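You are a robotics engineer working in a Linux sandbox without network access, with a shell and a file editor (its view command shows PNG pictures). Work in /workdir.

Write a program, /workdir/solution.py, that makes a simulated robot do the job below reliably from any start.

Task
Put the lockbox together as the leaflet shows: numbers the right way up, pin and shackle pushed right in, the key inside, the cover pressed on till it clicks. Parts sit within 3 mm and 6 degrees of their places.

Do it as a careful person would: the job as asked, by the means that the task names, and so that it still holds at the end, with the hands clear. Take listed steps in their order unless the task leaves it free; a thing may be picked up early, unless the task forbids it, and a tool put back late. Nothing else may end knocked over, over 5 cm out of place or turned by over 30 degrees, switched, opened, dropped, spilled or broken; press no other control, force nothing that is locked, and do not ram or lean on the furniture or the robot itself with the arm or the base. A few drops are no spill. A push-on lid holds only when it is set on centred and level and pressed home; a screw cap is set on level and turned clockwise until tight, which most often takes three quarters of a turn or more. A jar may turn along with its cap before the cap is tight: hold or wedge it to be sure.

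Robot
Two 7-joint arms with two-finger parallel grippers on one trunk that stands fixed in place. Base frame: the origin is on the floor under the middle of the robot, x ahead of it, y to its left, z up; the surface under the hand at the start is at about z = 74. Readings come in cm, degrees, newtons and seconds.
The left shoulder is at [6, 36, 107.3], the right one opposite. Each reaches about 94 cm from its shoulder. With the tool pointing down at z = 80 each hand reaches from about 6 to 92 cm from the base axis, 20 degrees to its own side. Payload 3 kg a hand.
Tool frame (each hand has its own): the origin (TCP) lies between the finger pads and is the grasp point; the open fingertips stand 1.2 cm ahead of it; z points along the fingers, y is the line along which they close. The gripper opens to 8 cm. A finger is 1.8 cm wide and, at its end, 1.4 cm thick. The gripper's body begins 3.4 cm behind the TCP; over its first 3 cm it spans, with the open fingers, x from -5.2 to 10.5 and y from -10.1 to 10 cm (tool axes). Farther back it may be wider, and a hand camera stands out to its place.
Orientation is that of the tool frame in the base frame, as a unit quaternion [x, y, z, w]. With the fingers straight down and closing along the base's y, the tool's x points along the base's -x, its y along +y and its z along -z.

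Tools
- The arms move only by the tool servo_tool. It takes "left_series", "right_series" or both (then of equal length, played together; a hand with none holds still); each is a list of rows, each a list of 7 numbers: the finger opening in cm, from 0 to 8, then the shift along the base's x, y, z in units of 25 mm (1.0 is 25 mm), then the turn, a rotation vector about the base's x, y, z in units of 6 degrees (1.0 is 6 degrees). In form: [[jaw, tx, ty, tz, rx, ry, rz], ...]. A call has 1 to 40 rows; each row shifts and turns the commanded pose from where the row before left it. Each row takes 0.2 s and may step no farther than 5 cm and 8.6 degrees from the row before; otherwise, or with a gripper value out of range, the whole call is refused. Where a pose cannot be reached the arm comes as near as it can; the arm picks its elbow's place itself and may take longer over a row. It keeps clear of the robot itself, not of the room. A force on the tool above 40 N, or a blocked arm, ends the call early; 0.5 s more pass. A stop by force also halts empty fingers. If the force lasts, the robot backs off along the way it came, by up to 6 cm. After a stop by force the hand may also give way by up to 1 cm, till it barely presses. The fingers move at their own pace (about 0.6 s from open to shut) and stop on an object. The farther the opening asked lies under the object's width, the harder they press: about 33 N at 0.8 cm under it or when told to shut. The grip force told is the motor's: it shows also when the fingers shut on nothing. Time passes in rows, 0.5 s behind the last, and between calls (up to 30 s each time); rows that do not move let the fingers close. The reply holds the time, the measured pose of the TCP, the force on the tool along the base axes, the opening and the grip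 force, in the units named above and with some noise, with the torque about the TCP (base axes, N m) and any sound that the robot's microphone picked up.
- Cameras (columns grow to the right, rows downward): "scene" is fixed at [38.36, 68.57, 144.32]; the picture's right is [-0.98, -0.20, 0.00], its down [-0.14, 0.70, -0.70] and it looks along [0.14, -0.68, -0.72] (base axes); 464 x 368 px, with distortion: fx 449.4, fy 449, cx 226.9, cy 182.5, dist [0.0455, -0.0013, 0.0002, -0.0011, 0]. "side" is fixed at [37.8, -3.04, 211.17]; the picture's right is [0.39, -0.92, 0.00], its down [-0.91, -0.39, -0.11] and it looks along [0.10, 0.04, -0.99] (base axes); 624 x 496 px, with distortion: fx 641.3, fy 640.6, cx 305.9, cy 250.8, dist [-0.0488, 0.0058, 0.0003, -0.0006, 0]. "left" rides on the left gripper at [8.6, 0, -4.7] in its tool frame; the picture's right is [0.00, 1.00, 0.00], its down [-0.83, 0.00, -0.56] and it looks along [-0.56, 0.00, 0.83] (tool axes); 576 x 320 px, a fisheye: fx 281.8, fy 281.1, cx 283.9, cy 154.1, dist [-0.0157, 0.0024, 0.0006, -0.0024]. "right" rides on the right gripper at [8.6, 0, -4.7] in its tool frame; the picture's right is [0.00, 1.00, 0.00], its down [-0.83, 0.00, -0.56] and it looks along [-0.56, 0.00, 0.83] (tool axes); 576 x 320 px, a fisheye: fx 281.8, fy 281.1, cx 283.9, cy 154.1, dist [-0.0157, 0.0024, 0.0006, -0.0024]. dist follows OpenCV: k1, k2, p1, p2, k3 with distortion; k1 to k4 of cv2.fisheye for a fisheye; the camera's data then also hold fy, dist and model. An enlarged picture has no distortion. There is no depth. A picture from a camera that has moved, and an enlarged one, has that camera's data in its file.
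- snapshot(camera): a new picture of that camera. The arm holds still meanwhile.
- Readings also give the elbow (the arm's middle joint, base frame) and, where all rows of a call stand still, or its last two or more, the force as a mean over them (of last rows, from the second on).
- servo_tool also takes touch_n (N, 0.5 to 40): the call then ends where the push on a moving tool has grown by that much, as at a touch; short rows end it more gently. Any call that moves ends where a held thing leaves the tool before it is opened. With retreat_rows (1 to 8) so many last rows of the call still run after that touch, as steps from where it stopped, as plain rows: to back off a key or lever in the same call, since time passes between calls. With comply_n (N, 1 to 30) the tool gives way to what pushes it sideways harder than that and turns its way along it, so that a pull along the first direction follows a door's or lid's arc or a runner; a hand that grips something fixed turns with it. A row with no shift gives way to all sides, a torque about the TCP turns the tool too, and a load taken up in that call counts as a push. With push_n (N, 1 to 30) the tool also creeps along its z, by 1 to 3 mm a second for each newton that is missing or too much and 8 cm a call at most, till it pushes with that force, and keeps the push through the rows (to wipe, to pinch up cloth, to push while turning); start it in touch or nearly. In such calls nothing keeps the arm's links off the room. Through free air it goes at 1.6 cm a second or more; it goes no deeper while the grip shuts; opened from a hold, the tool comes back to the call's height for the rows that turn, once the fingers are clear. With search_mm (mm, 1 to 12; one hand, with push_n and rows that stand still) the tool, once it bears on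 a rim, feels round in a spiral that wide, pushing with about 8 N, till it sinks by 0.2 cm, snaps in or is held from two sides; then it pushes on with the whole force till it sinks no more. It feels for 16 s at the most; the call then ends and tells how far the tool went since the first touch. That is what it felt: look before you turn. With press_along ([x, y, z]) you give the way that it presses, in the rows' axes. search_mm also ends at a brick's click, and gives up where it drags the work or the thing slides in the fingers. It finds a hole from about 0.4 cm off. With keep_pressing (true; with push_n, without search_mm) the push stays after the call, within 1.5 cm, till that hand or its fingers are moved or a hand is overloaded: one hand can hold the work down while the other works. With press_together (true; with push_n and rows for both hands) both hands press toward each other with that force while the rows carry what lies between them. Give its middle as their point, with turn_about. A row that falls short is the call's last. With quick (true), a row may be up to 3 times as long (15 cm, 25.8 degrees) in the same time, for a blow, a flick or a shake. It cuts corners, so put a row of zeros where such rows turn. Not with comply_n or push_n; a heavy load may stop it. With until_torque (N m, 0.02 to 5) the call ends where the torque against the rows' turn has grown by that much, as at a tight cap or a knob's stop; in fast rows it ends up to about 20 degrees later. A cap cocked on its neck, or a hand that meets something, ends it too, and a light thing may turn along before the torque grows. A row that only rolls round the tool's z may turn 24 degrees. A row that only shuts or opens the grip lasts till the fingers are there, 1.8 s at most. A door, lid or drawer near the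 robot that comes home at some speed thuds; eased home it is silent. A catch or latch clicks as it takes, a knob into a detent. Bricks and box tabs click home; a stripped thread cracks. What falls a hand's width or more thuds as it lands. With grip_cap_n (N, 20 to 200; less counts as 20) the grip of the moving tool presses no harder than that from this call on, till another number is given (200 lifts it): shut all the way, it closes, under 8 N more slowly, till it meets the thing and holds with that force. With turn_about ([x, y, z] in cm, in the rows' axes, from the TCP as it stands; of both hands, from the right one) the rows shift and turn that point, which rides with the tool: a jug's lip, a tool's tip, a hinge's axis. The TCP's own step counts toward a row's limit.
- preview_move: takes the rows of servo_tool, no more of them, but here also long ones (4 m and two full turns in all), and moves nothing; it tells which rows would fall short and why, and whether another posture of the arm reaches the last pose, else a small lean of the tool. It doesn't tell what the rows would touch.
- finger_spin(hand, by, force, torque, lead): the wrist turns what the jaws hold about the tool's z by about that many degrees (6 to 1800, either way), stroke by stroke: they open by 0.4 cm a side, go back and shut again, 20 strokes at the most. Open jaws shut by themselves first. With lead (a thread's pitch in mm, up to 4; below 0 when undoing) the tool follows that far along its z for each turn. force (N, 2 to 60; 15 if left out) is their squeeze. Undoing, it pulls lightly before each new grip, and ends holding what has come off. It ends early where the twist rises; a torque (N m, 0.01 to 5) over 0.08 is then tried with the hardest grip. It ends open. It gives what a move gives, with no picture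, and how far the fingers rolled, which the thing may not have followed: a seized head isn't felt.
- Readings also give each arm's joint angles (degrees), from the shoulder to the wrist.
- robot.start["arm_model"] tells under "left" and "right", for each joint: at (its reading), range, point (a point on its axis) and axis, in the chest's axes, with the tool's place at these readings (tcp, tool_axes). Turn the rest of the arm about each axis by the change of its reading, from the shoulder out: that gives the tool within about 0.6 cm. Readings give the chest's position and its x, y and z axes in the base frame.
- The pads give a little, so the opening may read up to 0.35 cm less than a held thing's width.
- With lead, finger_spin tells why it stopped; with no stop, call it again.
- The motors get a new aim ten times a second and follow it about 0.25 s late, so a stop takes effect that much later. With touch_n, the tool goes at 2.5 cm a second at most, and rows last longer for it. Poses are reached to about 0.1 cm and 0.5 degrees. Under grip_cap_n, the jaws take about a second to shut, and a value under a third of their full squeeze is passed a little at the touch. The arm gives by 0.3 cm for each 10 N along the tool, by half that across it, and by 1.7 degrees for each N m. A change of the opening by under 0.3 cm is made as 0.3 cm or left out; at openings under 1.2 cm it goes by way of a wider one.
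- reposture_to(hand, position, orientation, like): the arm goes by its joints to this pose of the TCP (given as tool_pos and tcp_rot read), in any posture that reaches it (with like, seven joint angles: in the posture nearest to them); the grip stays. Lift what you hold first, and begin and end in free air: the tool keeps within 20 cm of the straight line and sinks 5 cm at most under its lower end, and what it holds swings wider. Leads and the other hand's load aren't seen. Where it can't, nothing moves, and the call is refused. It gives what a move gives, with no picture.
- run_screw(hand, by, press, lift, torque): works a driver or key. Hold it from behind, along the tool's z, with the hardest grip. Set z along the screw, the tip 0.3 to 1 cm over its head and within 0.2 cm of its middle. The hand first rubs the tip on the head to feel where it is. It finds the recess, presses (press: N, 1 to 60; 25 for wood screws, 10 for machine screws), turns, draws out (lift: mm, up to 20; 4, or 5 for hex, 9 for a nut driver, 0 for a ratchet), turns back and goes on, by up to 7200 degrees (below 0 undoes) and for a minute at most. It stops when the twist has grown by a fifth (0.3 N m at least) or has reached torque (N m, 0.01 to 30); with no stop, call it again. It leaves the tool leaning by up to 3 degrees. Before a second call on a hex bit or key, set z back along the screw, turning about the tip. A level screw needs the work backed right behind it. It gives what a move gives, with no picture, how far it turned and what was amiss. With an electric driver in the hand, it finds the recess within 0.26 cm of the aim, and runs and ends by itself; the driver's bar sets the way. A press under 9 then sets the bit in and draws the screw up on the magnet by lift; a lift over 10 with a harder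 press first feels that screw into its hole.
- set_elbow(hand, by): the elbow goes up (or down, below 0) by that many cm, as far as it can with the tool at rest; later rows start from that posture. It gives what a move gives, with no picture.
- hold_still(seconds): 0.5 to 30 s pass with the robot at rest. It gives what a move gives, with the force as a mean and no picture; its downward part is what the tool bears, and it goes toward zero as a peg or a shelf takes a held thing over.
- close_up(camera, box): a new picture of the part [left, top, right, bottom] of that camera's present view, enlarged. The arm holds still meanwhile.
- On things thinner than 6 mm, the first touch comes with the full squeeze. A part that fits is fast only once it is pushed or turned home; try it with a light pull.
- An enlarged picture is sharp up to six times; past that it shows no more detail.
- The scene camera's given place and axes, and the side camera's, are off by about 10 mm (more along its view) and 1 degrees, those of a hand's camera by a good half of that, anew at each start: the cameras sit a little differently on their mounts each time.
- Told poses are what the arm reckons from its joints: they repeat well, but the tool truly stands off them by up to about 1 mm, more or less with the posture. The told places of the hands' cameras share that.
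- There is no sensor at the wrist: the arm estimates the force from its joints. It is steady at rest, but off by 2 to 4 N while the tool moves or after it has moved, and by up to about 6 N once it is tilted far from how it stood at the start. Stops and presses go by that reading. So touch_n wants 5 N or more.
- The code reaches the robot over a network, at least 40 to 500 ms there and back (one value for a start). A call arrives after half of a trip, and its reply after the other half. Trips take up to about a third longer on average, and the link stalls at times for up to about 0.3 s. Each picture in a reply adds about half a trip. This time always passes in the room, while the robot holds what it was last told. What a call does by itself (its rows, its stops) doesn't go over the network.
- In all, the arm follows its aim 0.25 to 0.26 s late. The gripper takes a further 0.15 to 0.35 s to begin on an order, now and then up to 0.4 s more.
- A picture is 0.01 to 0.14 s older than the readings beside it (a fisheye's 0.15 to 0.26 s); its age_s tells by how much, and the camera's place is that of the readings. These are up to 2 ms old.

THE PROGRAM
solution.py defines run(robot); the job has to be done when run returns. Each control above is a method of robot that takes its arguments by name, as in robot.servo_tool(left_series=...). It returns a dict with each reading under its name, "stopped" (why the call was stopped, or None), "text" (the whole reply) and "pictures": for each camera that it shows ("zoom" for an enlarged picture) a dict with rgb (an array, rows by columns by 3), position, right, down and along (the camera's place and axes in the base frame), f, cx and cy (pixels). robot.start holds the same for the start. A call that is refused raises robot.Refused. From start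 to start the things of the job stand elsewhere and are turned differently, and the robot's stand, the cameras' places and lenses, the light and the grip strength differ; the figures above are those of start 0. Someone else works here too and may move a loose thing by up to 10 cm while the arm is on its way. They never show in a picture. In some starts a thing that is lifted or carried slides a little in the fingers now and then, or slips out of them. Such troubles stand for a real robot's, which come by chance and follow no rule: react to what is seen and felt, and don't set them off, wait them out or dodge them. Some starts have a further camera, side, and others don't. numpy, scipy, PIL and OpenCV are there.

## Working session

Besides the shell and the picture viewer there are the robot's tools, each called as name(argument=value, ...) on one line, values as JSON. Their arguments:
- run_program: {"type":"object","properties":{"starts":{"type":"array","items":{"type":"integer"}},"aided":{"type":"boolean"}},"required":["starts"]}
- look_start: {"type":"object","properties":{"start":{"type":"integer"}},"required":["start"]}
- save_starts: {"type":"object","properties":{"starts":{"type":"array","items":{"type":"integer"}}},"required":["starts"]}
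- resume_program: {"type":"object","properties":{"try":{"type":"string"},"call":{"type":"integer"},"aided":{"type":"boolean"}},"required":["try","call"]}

Start 0 reads:
clock: 0.0
left_tool_pos: [56.78, 13.08, 102.08]
left_tcp_rot: [0.0, 1.0, 0.0, 0.001]
left_force: [0.0, 0.0, 0.0]
left_wrist_torque: [0.0, 0.0, 0.0]
left_width: 7.99
left_finger_force: 0.2
left_joint angles: [20.0, 4.6, 4.4, 120.6, -0.5, 54.8, 24.6]
left_elbow: [15.88, 31.7, 138.11]
right_tool_pos: [55.38, -34.57, 108.31]
right_tcp_rot: [0.0, 1.0, 0.0, 0.0]
right_force: [0.0, 0.0, 0.0]
right_wrist_torque: [0.0, 0.0, 0.0]
right_width: 7.99
right_finger_force: 0.1
right_joint angles: [1.4, -9.6, 0.3, 127.7, 0.0, 61.9, 1.6]
right_elbow: [8.88, -35.9, 139.79]
chest position: [-0.0, -0.01, 107.31]
chest axes: [[1.0, 0.0, 0.0], [0.0, 1.0, 0.0], [0.0, 0.0, 1.0]]
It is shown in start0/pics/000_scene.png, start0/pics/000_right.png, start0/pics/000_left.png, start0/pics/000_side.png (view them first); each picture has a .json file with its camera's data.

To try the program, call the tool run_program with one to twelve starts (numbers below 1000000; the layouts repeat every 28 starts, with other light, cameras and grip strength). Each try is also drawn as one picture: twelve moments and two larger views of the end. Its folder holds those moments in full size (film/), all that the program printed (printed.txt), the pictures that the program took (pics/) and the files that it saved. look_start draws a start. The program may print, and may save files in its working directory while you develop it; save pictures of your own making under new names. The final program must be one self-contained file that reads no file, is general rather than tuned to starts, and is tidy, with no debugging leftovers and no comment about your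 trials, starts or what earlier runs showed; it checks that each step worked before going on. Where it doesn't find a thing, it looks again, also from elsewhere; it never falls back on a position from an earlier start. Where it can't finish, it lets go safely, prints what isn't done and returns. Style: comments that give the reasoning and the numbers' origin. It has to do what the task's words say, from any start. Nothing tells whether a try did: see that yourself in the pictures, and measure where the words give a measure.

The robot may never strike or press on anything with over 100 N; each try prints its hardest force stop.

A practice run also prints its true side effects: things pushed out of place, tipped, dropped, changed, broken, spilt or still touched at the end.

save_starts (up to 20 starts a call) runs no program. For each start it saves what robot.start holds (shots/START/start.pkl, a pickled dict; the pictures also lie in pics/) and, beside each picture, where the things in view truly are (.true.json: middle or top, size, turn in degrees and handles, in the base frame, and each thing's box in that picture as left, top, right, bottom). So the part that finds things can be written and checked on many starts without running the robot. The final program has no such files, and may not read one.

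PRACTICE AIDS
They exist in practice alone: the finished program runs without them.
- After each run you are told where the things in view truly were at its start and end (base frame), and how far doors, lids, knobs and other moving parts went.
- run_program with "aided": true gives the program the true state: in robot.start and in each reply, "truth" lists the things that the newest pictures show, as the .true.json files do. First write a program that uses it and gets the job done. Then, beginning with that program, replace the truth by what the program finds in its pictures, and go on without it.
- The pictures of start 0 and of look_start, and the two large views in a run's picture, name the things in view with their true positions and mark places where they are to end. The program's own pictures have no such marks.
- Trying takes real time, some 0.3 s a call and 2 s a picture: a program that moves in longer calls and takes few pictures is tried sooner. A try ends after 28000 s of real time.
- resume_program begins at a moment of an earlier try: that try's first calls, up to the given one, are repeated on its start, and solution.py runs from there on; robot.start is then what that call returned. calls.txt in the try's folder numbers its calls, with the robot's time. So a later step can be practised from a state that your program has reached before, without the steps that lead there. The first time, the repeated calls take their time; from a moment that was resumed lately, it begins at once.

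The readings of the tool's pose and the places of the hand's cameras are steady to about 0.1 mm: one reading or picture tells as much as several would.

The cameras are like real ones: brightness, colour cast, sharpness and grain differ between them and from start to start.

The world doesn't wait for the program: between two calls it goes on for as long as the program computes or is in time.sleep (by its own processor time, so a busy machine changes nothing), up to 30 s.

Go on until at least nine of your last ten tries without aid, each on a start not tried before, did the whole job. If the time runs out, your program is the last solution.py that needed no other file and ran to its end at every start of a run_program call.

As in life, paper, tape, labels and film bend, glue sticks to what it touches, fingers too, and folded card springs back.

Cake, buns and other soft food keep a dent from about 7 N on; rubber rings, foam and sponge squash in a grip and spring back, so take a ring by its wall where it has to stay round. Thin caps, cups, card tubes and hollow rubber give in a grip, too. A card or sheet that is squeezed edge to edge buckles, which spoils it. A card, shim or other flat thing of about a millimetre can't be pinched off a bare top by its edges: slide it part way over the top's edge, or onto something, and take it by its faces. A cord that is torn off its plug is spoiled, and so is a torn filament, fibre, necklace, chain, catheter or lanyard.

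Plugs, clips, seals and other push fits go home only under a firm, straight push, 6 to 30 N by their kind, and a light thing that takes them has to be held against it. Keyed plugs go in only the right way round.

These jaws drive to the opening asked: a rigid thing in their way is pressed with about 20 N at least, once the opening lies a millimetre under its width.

```bash
cd /workdir; ls -laR . | head -60; cat start0/pics/*.json; nproc; free -g; python3 -V; pip list 2>/dev/null
```

```text
.:
total 16
drwxr-xr-x  4 agent agent 4096 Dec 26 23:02 .
drwxr-xr-x 22 root  root  4096 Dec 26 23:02 ..
drwxr-xr-x  2 agent agent 4096 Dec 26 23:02 pics
drwxr-xr-x  3 agent agent 4096 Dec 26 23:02 start0

./pics:
total 8
drwxr-xr-x 2 agent agent 4096 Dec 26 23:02 .
drwxr-xr-x 4 agent agent 4096 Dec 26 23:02 ..

./start0:
total 12
drwxr-xr-x 3 agent agent 4096 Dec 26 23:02 .
drwxr-xr-x 4 agent agent 4096 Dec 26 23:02 ..
drwxr-xr-x 2 agent agent 4096 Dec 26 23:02 pics

./start0/pics:
total 1204
drwxr-xr-x 2 agent agent   4096 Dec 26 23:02 .
drwxr-xr-x 3 agent agent   4096 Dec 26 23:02 ..
-rw-r--r-- 1 agent agent    268 Jan  1  1970 000_left.json
-rw-r--r-- 1 agent agent 233564 Jan  1  1970 000_left.png
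-rw-r--r-- 1 agent agent    266 Jan  1  1970 000_right.json
-rw-r--r-- 1 agent agent 265932 Jan  1  1970 000_right.png
-rw-r--r-- 1 agent agent    276 Jan  1  1970 000_scene.json
-rw-r--r-- 1 agent agent 263795 Jan  1  1970 000_scene.png
-rw-r--r-- 1 agent agent    273 Jan  1  1970 000_side.json
-rw-r--r-- 1 agent agent 434764 Jan  1  1970 000_side.png
{"position": [48.14, 13.12, 106.86], "right": [0.0016, 1.0, 0.0014], "down": [0.827, -0.0021, 0.5622], "along": [0.5622, 0.0002, -0.827], "f": 281.8, "cx": 283.9, "cy": 154.1, "fy": 281.1, "dist": [-0.0157, 0.0024, 0.0006, -0.0024], "model": "fisheye", "age_s": 0.202}{"position": [46.77, -34.64, 113.12], "right": [0.001, 1.0, 0.001], "down": [0.8278, -0.0013, 0.561], "along": [0.561, 0.0002, -0.8278], "f": 281.8, "cx": 283.9, "cy": 154.1, "fy": 281.1, "dist": [-0.0157, 0.0024, 0.0006, -0.0024], "model": "fisheye", "age_s": 0.22}{"position": [38.36, 68.57, 144.32], "right": [-0.9806, -0.1958, 0.0], "down": [-0.1405, 0.7039, -0.6963], "along": [0.1363, -0.6828, -0.7178], "f": 449.4, "cx": 226.9, "cy": 182.5, "fy": 449.0, "dist": [0.0455, -0.0013, 0.0002, -0.0011, 0], "model": "radial", "age_s": 0.076}{"position": [37.8, -3.04, 211.17], "right": [0.3915, -0.9202, 0.0], "down": [-0.9147, -0.3891, -0.1092], "along": [0.1005, 0.0428, -0.994], "f": 641.3, "cx": 305.9, "cy": 250.8, "fy": 640.6, "dist": [-0.0488, 0.0058, 0.0003, -0.0006, 0], "model": "radial", "age_s": 0.087}2
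               total        used        free      shared  buff/cache   available
Mem:               3           0           3           0           0           3
Swap:              0           0           0
Python 3.13.15
```

View /workdir/start0/pics/000_scene.png

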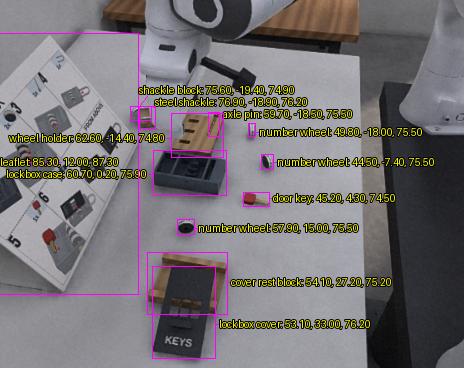

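View /workdir/start0/pics/000_side.png

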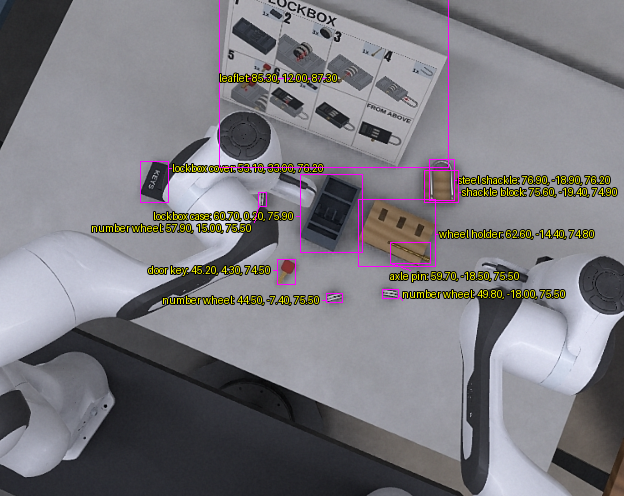

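View /workdir/start0/pics/000_left.png

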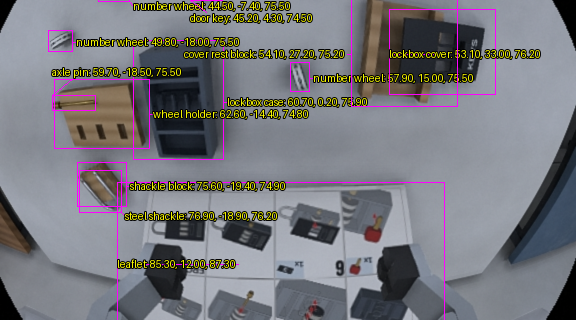

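View /workdir/start0/pics/000_right.png

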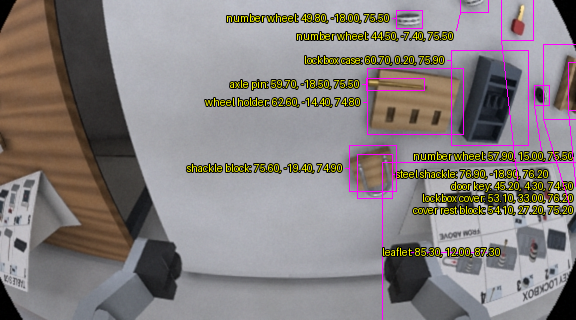

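save_starts(starts=[0,1,2,3,4,5,6,7,8,9,10,11,12,13,14,15,16,17,18,19])

```text
shots/0: start.pkl, pics/000_scene.true.json, pics/000_right.true.json, pics/000_left.true.json, pics/000_side.true.json
shots/1: start.pkl, pics/000_scene.true.json, pics/000_right.true.json, pics/000_left.true.json, pics/000_side.true.json
shots/2: start.pkl, pics/000_scene.true.json, pics/000_right.true.json, pics/000_left.true.json, pics/000_side.true.json
shots/3: start.pkl, pics/000_scene.true.json, pics/000_right.true.json, pics/000_left.true.json, pics/000_side.true.json
shots/4: start.pkl, pics/000_scene.true.json, pics/000_right.true.json, pics/000_left.true.json, pics/000_side.true.json
shots/5: start.pkl, pics/000_scene.true.json, pics/000_right.true.json, pics/000_left.true.json, pics/000_side.true.json
shots/6: start.pkl, pics/000_scene.true.json, pics/000_right.true.json, pics/000_left.true.json, pics/000_side.true.json
shots/7: start.pkl, pics/000_scene.true.json, pics/000_right.true.json, pics/000_left.true.json, pics/000_side.true.json
shots/8: start.pkl, pics/000_scene.true.json, pics/000_right.true.json, pics/000_left.true.json, pics/000_side.true.json
shots/9: start.pkl, pics/000_scene.true.json, pics/000_right.true.json, pics/000_left.true.json, pics/000_side.true.json
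shots/10: start.pkl, pics/000_scene.true.json, pics/000_right.true.json, pics/000_left.true.json, pics/000_side.true.json
shots/11: start.pkl, pics/000_scene.true.json, pics/000_right.true.json, pics/000_left.true.json, pics/000_side.true.json
shots/12: start.pkl, pics/000_scene.true.json, pics/000_right.true.json, pics/000_left.true.json, pics/000_side.true.json
shots/13: start.pkl, pics/000_scene.true.json, pics/000_right.true.json, pics/000_left.true.json, pics/000_side.true.json
shots/14: start.pkl, pics/000_scene.true.json, pics/000_right.true.json, pics/000_left.true.json, pics/000_side.true.json
shots/15: start.pkl, pics/000_scene.true.json, pics/000_right.true.json, pics/000_left.true.json, pics/000_side.true.json
shots/16: start.pkl, pics/000_scene.true.json, pics/000_right.true.json, pics/000_left.true.json, pics/000_side.true.json
shots/17: start.pkl, pics/000_scene.true.json, pics/000_right.true.json, pics/000_left.true.json, pics/000_side.true.json
shots/18: start.pkl, pics/000_scene.true.json, pics/000_right.true.json, pics/000_left.true.json, pics/000_side.true.json
shots/19: start.pkl, pics/000_scene.true.json, pics/000_right.true.json, pics/000_left.true.json, pics/000_side.true.json
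```

save_starts(starts=[20,21,22,23,24,25,26,27])

```text
shots/20: start.pkl, pics/000_scene.true.json, pics/000_right.true.json, pics/000_left.true.json, pics/000_side.true.json
shots/21: start.pkl, pics/000_scene.true.json, pics/000_right.true.json, pics/000_left.true.json, pics/000_side.true.json
shots/22: start.pkl, pics/000_scene.true.json, pics/000_right.true.json, pics/000_left.true.json, pics/000_side.true.json
shots/23: start.pkl, pics/000_scene.true.json, pics/000_right.true.json, pics/000_left.true.json, pics/000_side.true.json
shots/24: start.pkl, pics/000_scene.true.json, pics/000_right.true.json, pics/000_left.true.json, pics/000_side.true.json
shots/25: start.pkl, pics/000_scene.true.json, pics/000_right.true.json, pics/000_left.true.json, pics/000_side.true.json
shots/26: start.pkl, pics/000_scene.true.json, pics/000_right.true.json, pics/000_left.true.json, pics/000_side.true.json
shots/27: start.pkl, pics/000_scene.true.json, pics/000_right.true.json, pics/000_left.true.json, pics/000_side.true.json
```

```bash
cd /workdir; ls shots/0 shots/0/pics; cat shots/0/pics/000_side.true.json; echo; python3 -c "
import pickle
d=pickle.load(open('shots/0/start.pkl','rb'))
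for k,v in d.items():
    if k=='pictures':
        for c,p in v.items(): print(c,{a:(b if a!='rgb' else b.shape) for a,b in p.items()})
    else: print(k,repr(v))
import numpy,scipy,cv2,PIL
print(numpy.__version__,scipy.__version__,cv2.__version__,PIL.__version__)
"
```

```text
shots/0:
pics
start.pkl

shots/0/pics:
000_left.json
000_left.png
000_left.true.json
000_right.json
000_right.png
000_right.true.json
000_scene.json
000_scene.png
000_scene.true.json
000_side.json
000_side.png
000_side.true.json
{"time_s": 0.0, "things": [{"name": "lockbox case", "centre": [60.7, 0.2, 75.9], "size": [7.8, 14.4, 3.8], "yaw": 89.0, "tilt": 0, "foot_top_z": [74.0, 77.8], "box": [300, 174, 362, 252]}, {"name": "number wheel", "centre": [49.8, -18.0, 75.5], "size": [1.2, 3.1, 3.1], "yaw": -166.0, "tilt": 0, "foot_top_z": [74.0, 77.1], "box": [382, 289, 398, 298]}, {"name": "number wheel", "centre": [44.5, -7.4, 75.5], "size": [1.2, 3.1, 3.1], "yaw": -142.0, "tilt": 0, "foot_top_z": [74.0, 77.1], "box": [326, 293, 342, 302]}, {"name": "number wheel", "centre": [57.9, 15.0, 75.5], "size": [1.2, 3.1, 3.1], "yaw": -71.0, "tilt": 0, "foot_top_z": [74.0, 77.1], "box": [258, 192, 266, 206]}, {"name": "axle pin", "centre": [59.7, -18.5, 75.5], "size": [9.1, 1.3, 1.3], "yaw": -91.0, "tilt": 0, "foot_top_z": [74.8, 76.1], "box": [390, 242, 430, 263]}, {"name": "steel shackle", "centre": [76.9, -18.9, 76.2], "size": [5.7, 9.0, 1.0], "yaw": -68.0, "tilt": 0, "foot_top_z": [75.7, 76.8], "box": [429, 159, 454, 200]}, {"name": "door key", "centre": [45.2, 4.3, 74.5], "size": [5.6, 2.6, 1.0], "yaw": 174.0, "tilt": 0, "foot_top_z": [74.0, 75.0], "box": [277, 259, 295, 284]}, {"name": "lockbox cover", "centre": [53.1, 33.0, 76.2], "size": [7.8, 14.4, 3.1], "yaw": -178.0, "tilt": 14, "foot_top_z": [72.9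, 79.5], "box": [140, 161, 168, 202]}, {"name": "cover rest block", "centre": [54.1, 27.2, 75.2], "size": [9.2, 12.0, 2.4], "yaw": -91.0, "tilt": 0, "foot_top_z": [74.0, 76.4]}, {"name": "leaflet", "centre": [85.3, 12.0, 87.3], "size": [42.0, 19.3, 26.5], "yaw": -89.0, "tilt": 0, "foot_top_z": [74.0, 100.5], "box": [219, -8, 448, 167]}, {"name": "wheel holder", "centre": [62.6, -14.4, 74.8], "size": [14.0, 9.6, 1.6], "yaw": -91.0, "tilt": 0, "foot_top_z": [74.0, 75.6], "box": [358, 199, 435, 266]}, {"name": "shackle block", "centre": [75.6, -19.4, 74.9], "size": [7.2, 6.8, 1.8], "yaw": -68.0, "tilt": 0, "foot_top_z": [74.0, 75.8], "box": [424, 170, 458, 202]}]}
stopped None
text 'clock: 0.0\nleft_tool_pos: [56.78, 13.08, 102.08]\nleft_tcp_rot: [0.0, 1.0, 0.0, 0.001]\nleft_force: [0.0, 0.0, 0.0]\nleft_wrist_torque: [0.0, 0.0, 0.0]\nleft_width: 7.99\nleft_finger_force: 0.2\nleft_joint angles: [20.0, 4.6, 4.4, 120.6, -0.5, 54.8, 24.6]\nleft_elbow: [15.88, 31.7, 138.11]\nright_tool_pos: [55.38, -34.57, 108.31]\nright_tcp_rot: [0.0, 1.0, 0.0, 0.0]\nright_force: [0.0, 0.0, 0.0]\nright_wrist_torque: [0.0, 0.0, 0.0]\nright_width: 7.99\nright_finger_force: 0.1\nright_joint angles: [1.4, -9.6, 0.3, 127.7, 0.0, 61.9, 1.6]\nright_elbow: [8.88, -35.9, 139.79]\nchest position: [-0.0, -0.01, 107.31]\nchest axes: [[1.0, 0.0, 0.0], [0.0, 1.0, 0.0], [0.0, 0.0, 1.0]]'
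clock 0.0
left_tool_pos [56.78, 13.08, 102.08]
left_tcp_rot [0.0, 1.0, 0.0, 0.001]
left_force [0.0, 0.0, 0.0]
left_wrist_torque [0.0, 0.0, 0.0]
left_width 7.99
left_finger_force 0.2
left_joint angles [20.0, 4.6, 4.4, 120.6, -0.5, 54.8, 24.6]
left_elbow [15.88, 31.7, 138.11]
right_tool_pos [55.38, -34.57, 108.31]
right_tcp_rot [0.0, 1.0, 0.0, 0.0]
right_force [0.0, 0.0, 0.0]
right_wrist_torque [0.0, 0.0, 0.0]
right_width 7.99
right_finger_force 0.1
right_joint angles [1.4, -9.6, 0.3, 127.7, 0.0, 61.9, 1.6]
right_elbow [8.88, -35.9, 139.79]
chest position [-0.0, -0.01, 107.31]
chest axes [[1.0, 0.0, 0.0], [0.0, 1.0, 0.0], [0.0, 0.0, 1.0]]
scene {'position': array([ 38.36,  68.57, 144.32]), 'right': array([-0.9806, -0.1958,  0.    ]), 'down': array([-0.1405,  0.7039, -0.6963]), 'along': array([ 0.1363, -0.6828, -0.7178]), 'f': 449.4, 'cx': 226.9, 'cy': 182.5, 'fy': 449.0, 'dist': array([ 0.0455, -0.0013,  0.0002, -0.0011,  0.    ]), 'model': 'radial', 'age_s': 0.076, 'rgb': (368, 464, 3)}
right {'position': array([ 46.77, -34.64, 113.12]), 'right': array([0.001, 1.   , 0.001]), 'down': array([ 0.8278, -0.0013,  0.561 ]), 'along': array([ 5.610e-01,  2.000e-04, -8.278e-01]), 'f': 281.8, 'cx': 283.9, 'cy': 154.1, 'fy': 281.1, 'dist': array([-0.0157,  0.0024,  0.0006, -0.0024]), 'model': 'fisheye', 'age_s': 0.22, 'rgb': (320, 576, 3)}
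left {'position': array([ 48.14,  13.12, 106.86]), 'right': array([0.0016, 1.    , 0.0014]), 'down': array([ 0.827 , -0.0021,  0.5622]), 'along': array([ 5.622e-01,  2.000e-04, -8.270e-01]), 'f': 281.8, 'cx': 283.9, 'cy': 154.1, 'fy': 281.1, 'dist': array([-0.0157,  0.0024,  0.0006, -0.0024]), 'model': 'fisheye', 'age_s': 0.202, 'rgb': (320, 576, 3)}
side {'position': array([ 37.8 ,  -3.04, 211.17]), 'right': array([ 0.3915, -0.9202,  0.    ]), 'down': array([-0.9147, -0.3891, -0.1092]), 'along': array([ 0.1005,  0.0428, -0.994 ]), 'f': 641.3, 'cx': 305.9, 'cy': 250.8, 'fy': 640.6, 'dist': array([-0.0488,  0.0058,  0.0003, -0.0006,  0.    ]), 'model': 'radial', 'age_s': 0.087, 'rgb': (496, 624, 3)}
arm_model {'left': {'at': [20.01, 4.57, 4.38, 120.59, -0.47, 54.82, 24.61], 'range': [[-164.0, 164.0], [-99.0, 99.0], [-164.0, 164.0], [6.0, 174.0], [-164.0, 164.0], [-33.0, 179.0], [-209.0, 119.0]], 'point': [[6.0, 36.0, 0.0], [6.0, 36.0, 0.0], [8.36, 35.14, 31.5], [15.85, 31.74, 30.84], [48.74, 16.74, 15.49], [48.74, 16.74, 15.49], [56.75, 13.07, 4.79]], 'axis': [[0.0, 0.0, -1.0], [0.3422, 0.9396, 0.0], [-0.0748, 0.0272, -0.9968], [0.4127, 0.9108, -0.0061], [-0.7434, 0.3407, 0.5756], [0.417, 0.9089, 0.0006], [-0.0009, -0.0003, 1.0]], 'slides': [False, False, False, False, False, False, False], 'tcp': [56.76, 13.07, -5.21], 'tool_axes': [[-1.0, 0.0007, -0.0009], [0.0007, 1.0, 0.0003], [0.0009, 0.0003, -1.0]]}, 'right': {'at': [1.37, -9.62, 0.27, 127.72, 0.05, 61.93, 1.6], 'range': [[-164.0, 164.0], [-99.0, 99.0], [-164.0, 164.0], [6.0, 174.0], [-164.0, 164.0], [-33.0, 179.0], [-209.0, 119.0]], 'point': [[6.0, -36.0, 0.0], [6.0, -36.0, 0.0], [0.72, -36.13, 31.16], [8.85, -35.89, 32.53], [46.6, -34.82, 21.73], [46.6, -34.82, 21.73], [55.39, -34.58, 11.02]], 'axis': [[0.0, 0.0,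 1.0], [-0.0239, 0.9997, 0.0], [-0.1671, -0.004, 0.9859], [-0.0285, 0.9996, -0.0008], [0.8818, 0.0248, -0.471], [-0.0281, 0.9996, 0.0], [-0.0005, 0.0, -1.0]], 'slides': [False, False, False, False, False, False, False], 'tcp': [55.38, -34.58, 1.02], 'tool_axes': [[-1.0, -0.0002, 0.0005], [-0.0002, 1.0, 0.0], [-0.0005, 0.0, -1.0]]}}
2.3.5 1.16.1 4.12.0 12.3.0
```

```bash
cd /workdir; python3 -c "
import json,glob,pickle
for s in range(28):
    T={}
    cams=[]
    for f in sorted(glob.glob(f'shots/{s}/pics/*.true.json')):
        cams.append(f.split('_')[-1].split('.')[0])
        for t in json.load(open(f))['things']:
            T[(t['name'],tuple(t['centre']))]=t
    d=pickle.load(open(f'shots/{s}/start.pkl','rb'))
    print('==',s,list(d['pictures']),d['left_tool_pos'],d['right_tool_pos'],d['chest position'],d['left_tcp_rot'],d['right_tcp_rot'])
    if s<8:
      for k,t in sorted(T.items()):
        print('   ',t['name'],t['centre'],t['size'],t['yaw'],t['tilt'],t['foot_top_z'],{a:b for a,b in t.items() if a not in ('name','centre','size','yaw','tilt','foot_top_z','box')})
"
```

```text
== 0 ['scene', 'right', 'left', 'side'] [56.78, 13.08, 102.08] [55.38, -34.57, 108.31] [-0.0, -0.01, 107.31] [0.0, 1.0, 0.0, 0.001] [0.0, 1.0, 0.0, 0.0]
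    axle pin [59.7, -18.5, 75.5] [9.1, 1.3, 1.3] -91.0 0 [74.8, 76.1] {}
    cover rest block [54.1, 27.2, 75.2] [9.2, 12.0, 2.4] -91.0 0 [74.0, 76.4] {}
    door key [45.2, 4.3, 74.5] [5.6, 2.6, 1.0] 174.0 0 [74.0, 75.0] {}
    leaflet [85.3, 12.0, 87.3] [42.0, 19.3, 26.5] -89.0 0 [74.0, 100.5] {}
    lockbox case [60.7, 0.2, 75.9] [7.8, 14.4, 3.8] 89.0 0 [74.0, 77.8] {}
    lockbox cover [53.1, 33.0, 76.2] [7.8, 14.4, 3.1] -178.0 14 [72.9, 79.5] {}
    number wheel [44.5, -7.4, 75.5] [1.2, 3.1, 3.1] -142.0 0 [74.0, 77.1] {}
    number wheel [49.8, -18.0, 75.5] [1.2, 3.1, 3.1] -166.0 0 [74.0, 77.1] {}
    number wheel [57.9, 15.0, 75.5] [1.2, 3.1, 3.1] -71.0 0 [74.0, 77.1] {}
    shackle block [75.6, -19.4, 74.9] [7.2, 6.8, 1.8] -68.0 0 [74.0, 75.8] {}
    steel shackle [76.9, -18.9, 76.2] [5.7, 9.0, 1.0] -68.0 0 [75.7, 76.8] {}
    wheel holder [62.6, -14.4, 74.8] [14.0, 9.6, 1.6] -91.0 0 [74.0, 75.6] {}
== 1 ['scene', 'right', 'left', 'side'] [60.95, 31.81, 103.55] [56.11, -15.99, 108.98] [0.01, -0.01, 107.3] [0.002, 1.0, 0.001, 0.001] [0.001, 1.0, 0.0, -0.001]
    axle pin [40.6, -11.6, 74.5] [9.1, 1.3, 1.3] 48.0 26 [73.4, 75.6] {}
    cover rest block [67.0, 29.0, 75.2] [9.2, 12.0, 2.4] -90.0 0 [74.0, 76.4] {}
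    door key [55.1, 24.1, 74.5] [5.6, 2.6, 1.0] -18.0 0 [74.0, 75.0] {}
    lockbox case [69.4, 14.2, 75.9] [7.8, 14.4, 3.8] 99.0 0 [74.0, 77.8] {}
    lockbox cover [52.2, 30.1, 75.6] [7.8, 14.4, 3.1] 22.0 1 [74.0, 77.2] {}
    number wheel [62.6, 4.3, 75.5] [1.2, 3.1, 3.1] -151.0 0 [74.0, 77.1] {}
    number wheel [68.0, 2.6, 75.5] [1.2, 3.1, 3.1] -168.0 0 [74.0, 77.1] {}
    number wheel [71.3, -17.5, 75.5] [1.2, 3.1, 3.1] 58.0 0 [74.0, 77.1] {}
    shackle block [75.5, -5.3, 74.9] [7.2, 6.8, 1.8] -77.0 0 [74.0, 75.8] {}
    steel shackle [76.7, -5.0, 76.2] [5.7, 9.0, 1.0] -77.0 0 [75.7, 76.8] {}
    wheel holder [61.0, -15.0, 74.8] [14.0, 9.6, 1.6] -90.0 0 [74.0, 75.6] {}
== 2 ['scene', 'right', 'left', 'side'] [57.98, 27.13, 101.46] [58.82, -20.41, 106.9] [0.01, 0.01, 107.31] [0.0, 1.0, 0.0, 0.0] [0.0, 1.0, 0.0, 0.0]
    axle pin [54.8, -28.9, 74.5] [9.1, 1.3, 1.3] 93.0 26 [73.4, 75.6] {}
    cover rest block [62.0, 34.0, 75.2] [9.2, 12.0, 2.4] -90.0 0 [74.0, 76.4] {}
    door key [50.3, 16.5, 74.5] [5.6, 2.6, 1.0] 67.0 0 [74.0, 75.0] {}
    leaflet [88.7, 14.2, 87.3] [42.0, 19.3, 26.5] -93.0 0 [74.0, 100.5] {}
    lockbox case [64.4, 7.2, 75.9] [7.8, 14.4, 3.8] -59.0 0 [74.0, 77.8] {}
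    lockbox cover [63.4, 20.9, 75.2] [7.8, 14.4, 3.1] 79.0 5 [73.0, 77.3] {}
    number wheel [37.1, 3.4, 75.5] [1.2, 3.1, 3.1] -150.0 0 [74.0, 77.1] {}
    number wheel [41.7, -15.0, 75.5] [1.2, 3.1, 3.1] 178.0 0 [74.0, 77.1] {}
    number wheel [50.9, 9.8, 75.5] [1.2, 3.1, 3.1] -157.0 0 [74.0, 77.1] {}
    shackle block [69.2, -12.0, 74.9] [7.2, 6.8, 1.8] -99.0 0 [74.0, 75.8] {}
    steel shackle [70.5, -12.2, 76.2] [5.7, 9.0, 1.0] -99.0 0 [75.7, 76.8] {}
    wheel holder [56.0, -10.0, 74.8] [14.0, 9.6, 1.6] -90.0 0 [74.0, 75.6] {}
== 3 ['scene', 'right', 'left', 'side'] [64.81, 15.22, 103.44] [52.32, -33.39, 100.4] [-0.01, -0.0, 107.3] [0.0, 1.0, 0.001, 0.0] [0.0, 1.0, 0.0, 0.0]
    axle pin [47.1, -20.7, 74.5] [9.1, 1.3, 1.3] 31.0 26 [73.4, 75.6] {}
    cover rest block [74.7, 32.7, 75.2] [9.2, 12.0, 2.4] -67.0 0 [74.0, 76.4] {}
    door key [53.6, 1.4, 74.5] [5.6, 2.6, 1.0] -147.0 0 [74.0, 75.0] {}
    lockbox case [78.0, 6.8, 75.9] [7.8, 14.4, 3.8] -64.0 0 [74.0, 77.8] {}
    lockbox cover [69.7, 28.2, 76.4] [7.8, 14.4, 3.1] -1.0 20 [72.8, 80.0] {}
    number wheel [53.8, -7.1, 75.5] [1.2, 3.1, 3.1] -175.0 0 [74.0, 77.1] {}
    number wheel [70.8, -25.5, 75.5] [1.2, 3.1, 3.1] 99.0 0 [74.0, 77.1] {}
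    number wheel [72.5, 17.1, 75.5] [1.2, 3.1, 3.1] 87.0 0 [74.0, 77.1] {}
    shackle block [81.1, -11.8, 74.9] [7.2, 6.8, 1.8] -117.0 0 [74.0, 75.8] {}
    steel shackle [82.3, -12.4, 76.2] [5.7, 9.0, 1.0] -117.0 0 [75.7, 76.8] {}
    wheel holder [66.0, -15.0, 74.8] [14.0, 9.6, 1.6] -90.0 0 [74.0, 75.6] {}
== 4 ['scene', 'right', 'left', 'side'] [68.42, 13.78, 109.49] [58.45, -36.81, 104.32] [0.02, -0.0, 107.3] [0.0, 1.0, 0.0, 0.0] [0.0, 1.0, 0.0, 0.0]
    axle pin [52.9, -16.3, 75.5] [9.1, 1.3, 1.3] -82.0 0 [74.8, 76.1] {}
    cover rest block [67.7, 26.8, 75.2] [9.2, 12.0, 2.4] -96.0 0 [74.0, 76.5] {}
    door key [45.3, 14.4, 74.5] [5.6, 2.6, 1.0] -152.0 0 [74.0, 75.0] {}
    leaflet [89.1, 2.1, 87.3] [42.0, 19.3, 26.5] -87.0 0 [74.0, 100.5] {}
    lockbox case [40.5, -6.0, 75.9] [7.8, 14.4, 3.8] 37.0 0 [74.0, 77.8] {}
    lockbox cover [63.2, 24.6, 76.5] [7.8, 14.4, 3.1] 8.0 0 [74.9, 78.0] {}
    number wheel [43.6, -21.0, 75.5] [1.2, 3.1, 3.1] -7.0 0 [74.0, 77.1] {}
    number wheel [53.6, -27.7, 75.5] [1.2, 3.1, 3.1] 116.0 0 [74.0, 77.1] {}
    number wheel [64.5, 6.1, 75.5] [1.2, 3.1, 3.1] -132.0 0 [74.0, 77.1] {}
    shackle block [69.3, -8.3, 74.9] [7.2, 6.8, 1.8] -91.0 0 [74.0, 75.8] {}
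    steel shackle [70.7, -8.3, 76.2] [5.7, 9.0, 1.0] -91.0 0 [75.7, 76.8] {}
    wheel holder [55.2, -11.8, 74.8] [14.0, 9.6, 1.6] -82.0 0 [74.0, 75.6] {}
== 5 ['scene', 'right', 'left', 'side'] [63.47, 24.99, 108.91] [55.32, -18.64, 103.56] [0.0, 0.0, 107.28] [0.0, 1.0, 0.0, 0.0] [0.0, 1.0, 0.0, 0.0]
    axle pin [52.2, -30.5, 74.5] [9.1, 1.3, 1.3] -78.0 26 [73.4, 75.6] {}
    cover rest block [76.6, 26.3, 75.2] [9.2, 12.0, 2.4] -86.0 0 [74.0, 76.4] {}
    door key [76.3, 11.7, 74.5] [5.6, 2.6, 1.0] 48.0 0 [74.0, 75.0] {}
    lockbox case [63.2, 16.8, 75.9] [7.8, 14.4, 3.8] 180.0 0 [74.0, 77.8] {}
    lockbox cover [76.6, 26.3, 76.5] [7.8, 14.4, 3.1] -86.0 0 [74.9, 78.0] {}
    number wheel [61.5, -28.3, 75.5] [1.2, 3.1, 3.1] -144.0 0 [74.0, 77.1] {}
    number wheel [62.1, 5.2, 75.5] [1.2, 3.1, 3.1] 179.0 0 [74.0, 77.1] {}
    number wheel [78.0, -9.3, 75.5] [1.2, 3.1, 3.1] 82.0 0 [74.0, 77.1] {}
    shackle block [86.8, -23.8, 74.9] [7.2, 6.8, 1.8] -75.0 0 [74.0, 75.8] {}
    steel shackle [88.1, -23.4, 76.2] [5.7, 9.0, 1.0] -75.0 0 [75.7, 76.8] {}
    wheel holder [71.0, -20.0, 74.8] [14.0, 9.6, 1.6] -90.0 0 [74.0, 75.6] {}
== 6 ['scene', 'right', 'left', 'side'] [61.02, 33.33, 105.22] [40.59, -6.3, 105.62] [0.0, 0.01, 107.31] [0.0, 1.0, 0.0, 0.0] [0.0, 1.0, 0.0, 0.0]
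    axle pin [64.5, -23.9, 74.5] [9.1, 1.3, 1.3] 126.0 26 [73.4, 75.6] {}
    cover rest block [64.7, 43.7, 75.2] [9.2, 12.0, 2.4] -100.0 0 [74.0, 76.4] {}
    door key [54.7, 27.9, 74.5] [5.6, 2.6, 1.0] -12.0 0 [74.0, 75.0] {}
    leaflet [98.3, 20.9, 87.3] [42.0, 19.3, 26.5] -96.0 0 [74.0, 100.5] {}
    lockbox case [75.2, 12.6, 75.9] [7.8, 14.4, 3.8] 67.0 0 [74.0, 77.8] {}
    lockbox cover [66.8, 37.2, 76.3] [7.8, 14.4, 3.1] 157.0 8 [73.6, 79.0] {}
    number wheel [46.0, -13.4, 75.5] [1.2, 3.1, 3.1] 0.0 0 [74.0, 77.1] {}
    number wheel [59.9, 21.6, 75.5] [1.2, 3.1, 3.1] -146.0 0 [74.0, 77.1] {}
    number wheel [76.2, -19.2, 75.5] [1.2, 3.1, 3.1] -80.0 0 [74.0, 77.1] {}
    steel shackle [77.1, -7.7, 76.2] [5.7, 9.0, 1.0] -98.0 0 [75.7, 76.8] {}
    wheel holder [61.0, -5.0, 74.8] [14.0, 9.6, 1.6] -90.0 0 [74.0, 75.6] {}
== 7 ['scene', 'right', 'left', 'side'] [51.9, 16.14, 100.41] [49.56, -21.7, 106.76] [0.01, 0.01, 107.32] [0.0, 1.0, 0.0, 0.0] [0.0, 1.0, 0.0, 0.0]
    axle pin [60.9, -26.7, 74.5] [9.1, 1.3, 1.3] -128.0 26 [73.4, 75.6] {}
    cover rest block [65.6, 30.6, 75.2] [9.2, 12.0, 2.4] -82.0 0 [74.0, 76.4] {}
    door key [58.8, 14.7, 74.5] [5.6, 2.6, 1.0] -86.0 0 [74.0, 75.0] {}
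    lockbox case [42.6, -1.7, 75.9] [7.8, 14.4, 3.8] 163.0 0 [74.0, 77.8] {}
    lockbox cover [71.0, 29.1, 76.5] [7.8, 14.4, 3.1] 78.0 18 [72.8, 80.3] {}
    number wheel [42.0, -13.6, 75.5] [1.2, 3.1, 3.1] 43.0 0 [74.0, 77.1] {}
    number wheel [72.0, 3.2, 75.5] [1.2, 3.1, 3.1] 101.0 0 [74.0, 77.1] {}
    number wheel [72.2, 6.6, 75.5] [1.2, 3.1, 3.1] 86.0 0 [74.0, 77.1] {}
    shackle block [74.4, -8.2, 74.9] [7.2, 6.8, 1.8] -71.0 0 [74.0, 75.8] {}
    steel shackle [75.6, -7.8, 76.2] [5.7, 9.0, 1.0] -71.0 0 [75.7, 76.8] {}
    wheel holder [61.0, -10.0, 74.8] [14.0, 9.6, 1.6] -90.0 0 [74.0, 75.6] {}
== 8 ['scene', 'right', 'left', 'side'] [52.63, 9.51, 101.93] [41.49, -30.25, 100.53] [-0.0, 0.0, 107.3] [0.0, 1.0, 0.0, 0.0] [0.001, 1.0, 0.0, 0.0]
== 9 ['scene', 'right', 'left', 'side'] [61.63, 32.11, 102.94] [57.91, -26.8, 103.77] [0.0, -0.02, 107.32] [0.0, 1.0, 0.0, 0.0] [0.0, 1.0, 0.0, 0.0]
== 10 ['scene', 'right', 'left', 'side'] [61.17, 11.7, 109.1] [52.98, -38.38, 105.03] [0.01, -0.0, 107.31] [0.0, 1.0, 0.0, 0.0] [-0.001, 1.0, 0.0, -0.001]
== 11 ['scene', 'right', 'left', 'side'] [42.89, 31.65, 109.37] [66.45, -21.7, 102.69] [-0.01, -0.0, 107.3] [0.0, 1.0, 0.0, 0.001] [0.0, 1.0, 0.0, 0.0]
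== 12 ['scene', 'right', 'left', 'side'] [54.66, 30.29, 99.03] [40.62, -6.09, 107.16] [-0.01, 0.0, 107.3] [0.001, 1.0, 0.0, 0.0] [0.0, 1.0, 0.0, 0.0]
== 13 ['scene', 'right', 'left', 'side'] [64.26, 18.54, 98.92] [59.22, -36.95, 103.41] [0.01, 0.01, 107.29] [0.0, 1.0, 0.0, 0.0] [0.0, 1.0, 0.0, 0.0]
== 14 ['scene', 'right', 'left', 'side'] [54.59, 24.21, 104.81] [63.4, -27.08, 101.2] [-0.0, 0.01, 107.29] [0.0, 1.0, 0.0, 0.0] [0.0, 1.0, -0.001, 0.001]
== 15 ['scene', 'right', 'left', 'side'] [61.77, 14.3, 103.07] [58.88, -33.43, 106.54] [0.0, -0.01, 107.31] [0.0, 1.0, 0.0, 0.0] [0.0, 1.0, -0.001, 0.001]
== 16 ['scene', 'right', 'left', 'side'] [48.03, 18.88, 100.52] [46.42, -25.28, 106.49] [-0.01, -0.01, 107.28] [0.0, 1.0, 0.0, 0.0] [0.0, 1.0, 0.0, 0.0]
== 17 ['scene', 'right', 'left', 'side'] [51.23, 23.39, 98.77] [59.55, -31.65, 102.91] [-0.01, 0.0, 107.3] [0.0, 1.0, 0.0, 0.0] [0.0, 1.0, 0.0, 0.0]
== 18 ['scene', 'right', 'left', 'side'] [53.87, 13.79, 98.8] [47.14, -22.25, 103.05] [0.01, -0.0, 107.3] [0.0, 1.0, 0.001, -0.001] [0.0, 1.0, 0.0, 0.0]
== 19 ['scene', 'right', 'left', 'side'] [55.93, 21.92, 106.36] [60.53, -31.1, 104.59] [0.0, 0.01, 107.29] [0.0, 1.0, 0.0, 0.0] [-0.001, 1.0, 0.0, 0.0]
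== 20 ['scene', 'right', 'left', 'side'] [47.91, 28.72, 101.23] [49.54, -23.78, 106.95] [-0.0, -0.01, 107.29] [0.001, 1.0, 0.0, 0.001] [0.0, 1.0, 0.0, 0.0]
== 21 ['scene', 'right', 'left', 'side'] [64.16, 14.38, 102.2] [56.55, -40.21, 104.47] [0.0, -0.01, 107.28] [0.0, 1.0, 0.0, 0.0] [0.0, 1.0, 0.0, 0.0]
== 22 ['scene', 'right', 'left', 'side'] [61.25, 30.38, 102.65] [63.29, -26.1, 102.03] [0.01, -0.0, 107.28] [0.0, 1.0, 0.0, 0.0] [0.001, 1.0, 0.0, -0.001]
== 23 ['scene', 'right', 'left', 'side'] [48.43, 36.16, 108.18] [55.48, -12.72, 108.64] [-0.0, 0.01, 107.29] [0.0, 1.0, -0.001, -0.001] [0.0, 1.0, 0.0, 0.0]
== 24 ['scene', 'right', 'left', 'side'] [61.49, 18.19, 104.7] [53.26, -30.49, 99.58] [0.0, -0.01, 107.3] [0.0, 1.0, 0.0, 0.001] [0.0, 1.0, 0.0, 0.0]
== 25 ['scene', 'right', 'left', 'side'] [64.62, 23.97, 108.39] [57.83, -27.13, 106.82] [-0.01, 0.01, 107.3] [0.0, 1.0, 0.0, 0.0] [0.0, 1.0, 0.0, 0.0]
== 26 ['scene', 'right', 'left', 'side'] [44.71, 27.67, 107.66] [66.94, -16.34, 102.9] [0.0, 0.01, 107.32] [-0.001, 1.0, 0.001, 0.0] [0.0, 1.0, 0.0, 0.0]
== 27 ['scene', 'right', 'left', 'side'] [60.01, 23.22, 102.09] [55.58, -30.15, 107.75] [0.0, 0.01, 107.28] [0.0, 1.0, 0.0, 0.0] [0.0, 1.0, 0.0, 0.0]
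```

```bash
cd /workdir; mkdir -p v; python3 -c "
import pickle,cv2,numpy as np
for cam in ['scene','side','left','right']:
    ims=[]
    for s in range(12):
        d=pickle.load(open(f'shots/{s}/start.pkl','rb'))
        if cam in d['pictures']:
            im=d['pictures'][cam]['rgb'][:,:,::-1].copy()
            print(cam,s,im.shape,d['pictures'][cam]['f'],d['pictures'][cam]['model'])
            H,W=(368,464) if cam in('scene','side') else (320,576)
            im=cv2.resize(im,(W,H))
        else: im=np.zeros((H,W,3),np.uint8)
        cv2.putText(im,str(s),(5,25),0,1,(0,0,255),2)
        ims.append(im)
    n=4 if cam in('scene','side') else 3
    cv2.imwrite(f'v/m_{cam}.png',np.vstack([np.hstack(ims[i:i+n]) for i in range(0,12,n)]))
"
```

```text
scene 0 (368, 464, 3) 449.4 radial
scene 1 (368, 464, 3) 504.4 radial
scene 2 (368, 464, 3) 472.3 radial
scene 3 (368, 464, 3) 418.4 radial
scene 4 (368, 464, 3) 434.4 radial
scene 5 (368, 464, 3) 504.4 radial
scene 6 (368, 464, 3) 504.4 radial
scene 7 (368, 464, 3) 504.4 radial
scene 8 (368, 464, 3) 401.8 radial
scene 9 (368, 464, 3) 504.4 radial
scene 10 (368, 464, 3) 504.4 radial
scene 11 (368, 464, 3) 351.7 radial
side 0 (496, 624, 3) 641.3 radial
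side 1 (496, 624, 3) 406.7 radial
side 2 (496, 624, 3) 552.1 radial
side 3 (496, 624, 3) 427.9 radial
side 4 (496, 624, 3) 527.2 radial
side 5 (496, 624, 3) 641.3 radial
side 6 (496, 624, 3) 450.6 radial
side 7 (496, 624, 3) 465.7 radial
side 8 (496, 624, 3) 641.3 radial
side 9 (496, 624, 3) 538.1 radial
side 10 (496, 624, 3) 462.6 radial
side 11 (496, 624, 3) 535.7 radial
left 0 (320, 576, 3) 281.8 fisheye
left 1 (320, 576, 3) 281.8 fisheye
left 2 (320, 576, 3) 281.8 fisheye
left 3 (320, 576, 3) 281.8 fisheye
left 4 (320, 576, 3) 281.8 fisheye
left 5 (320, 576, 3) 281.8 fisheye
left 6 (320, 576, 3) 281.8 fisheye
left 7 (320, 576, 3) 281.8 fisheye
left 8 (320, 576, 3) 281.8 fisheye
left 9 (320, 576, 3) 281.8 fisheye
left 10 (320, 576, 3) 281.8 fisheye
left 11 (320, 576, 3) 281.8 fisheye
right 0 (320, 576, 3) 281.8 fisheye
right 1 (320, 576, 3) 281.8 fisheye
right 2 (320, 576, 3) 281.8 fisheye
right 3 (320, 576, 3) 281.8 fisheye
right 4 (320, 576, 3) 281.8 fisheye
right 5 (320, 576, 3) 281.8 fisheye
right 6 (320, 576, 3) 281.8 fisheye
right 7 (320, 576, 3) 281.8 fisheye
right 8 (320, 576, 3) 281.8 fisheye
right 9 (320, 576, 3) 281.8 fisheye
right 10 (320, 576, 3) 281.8 fisheye
right 11 (320, 576, 3) 281.8 fisheye
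```

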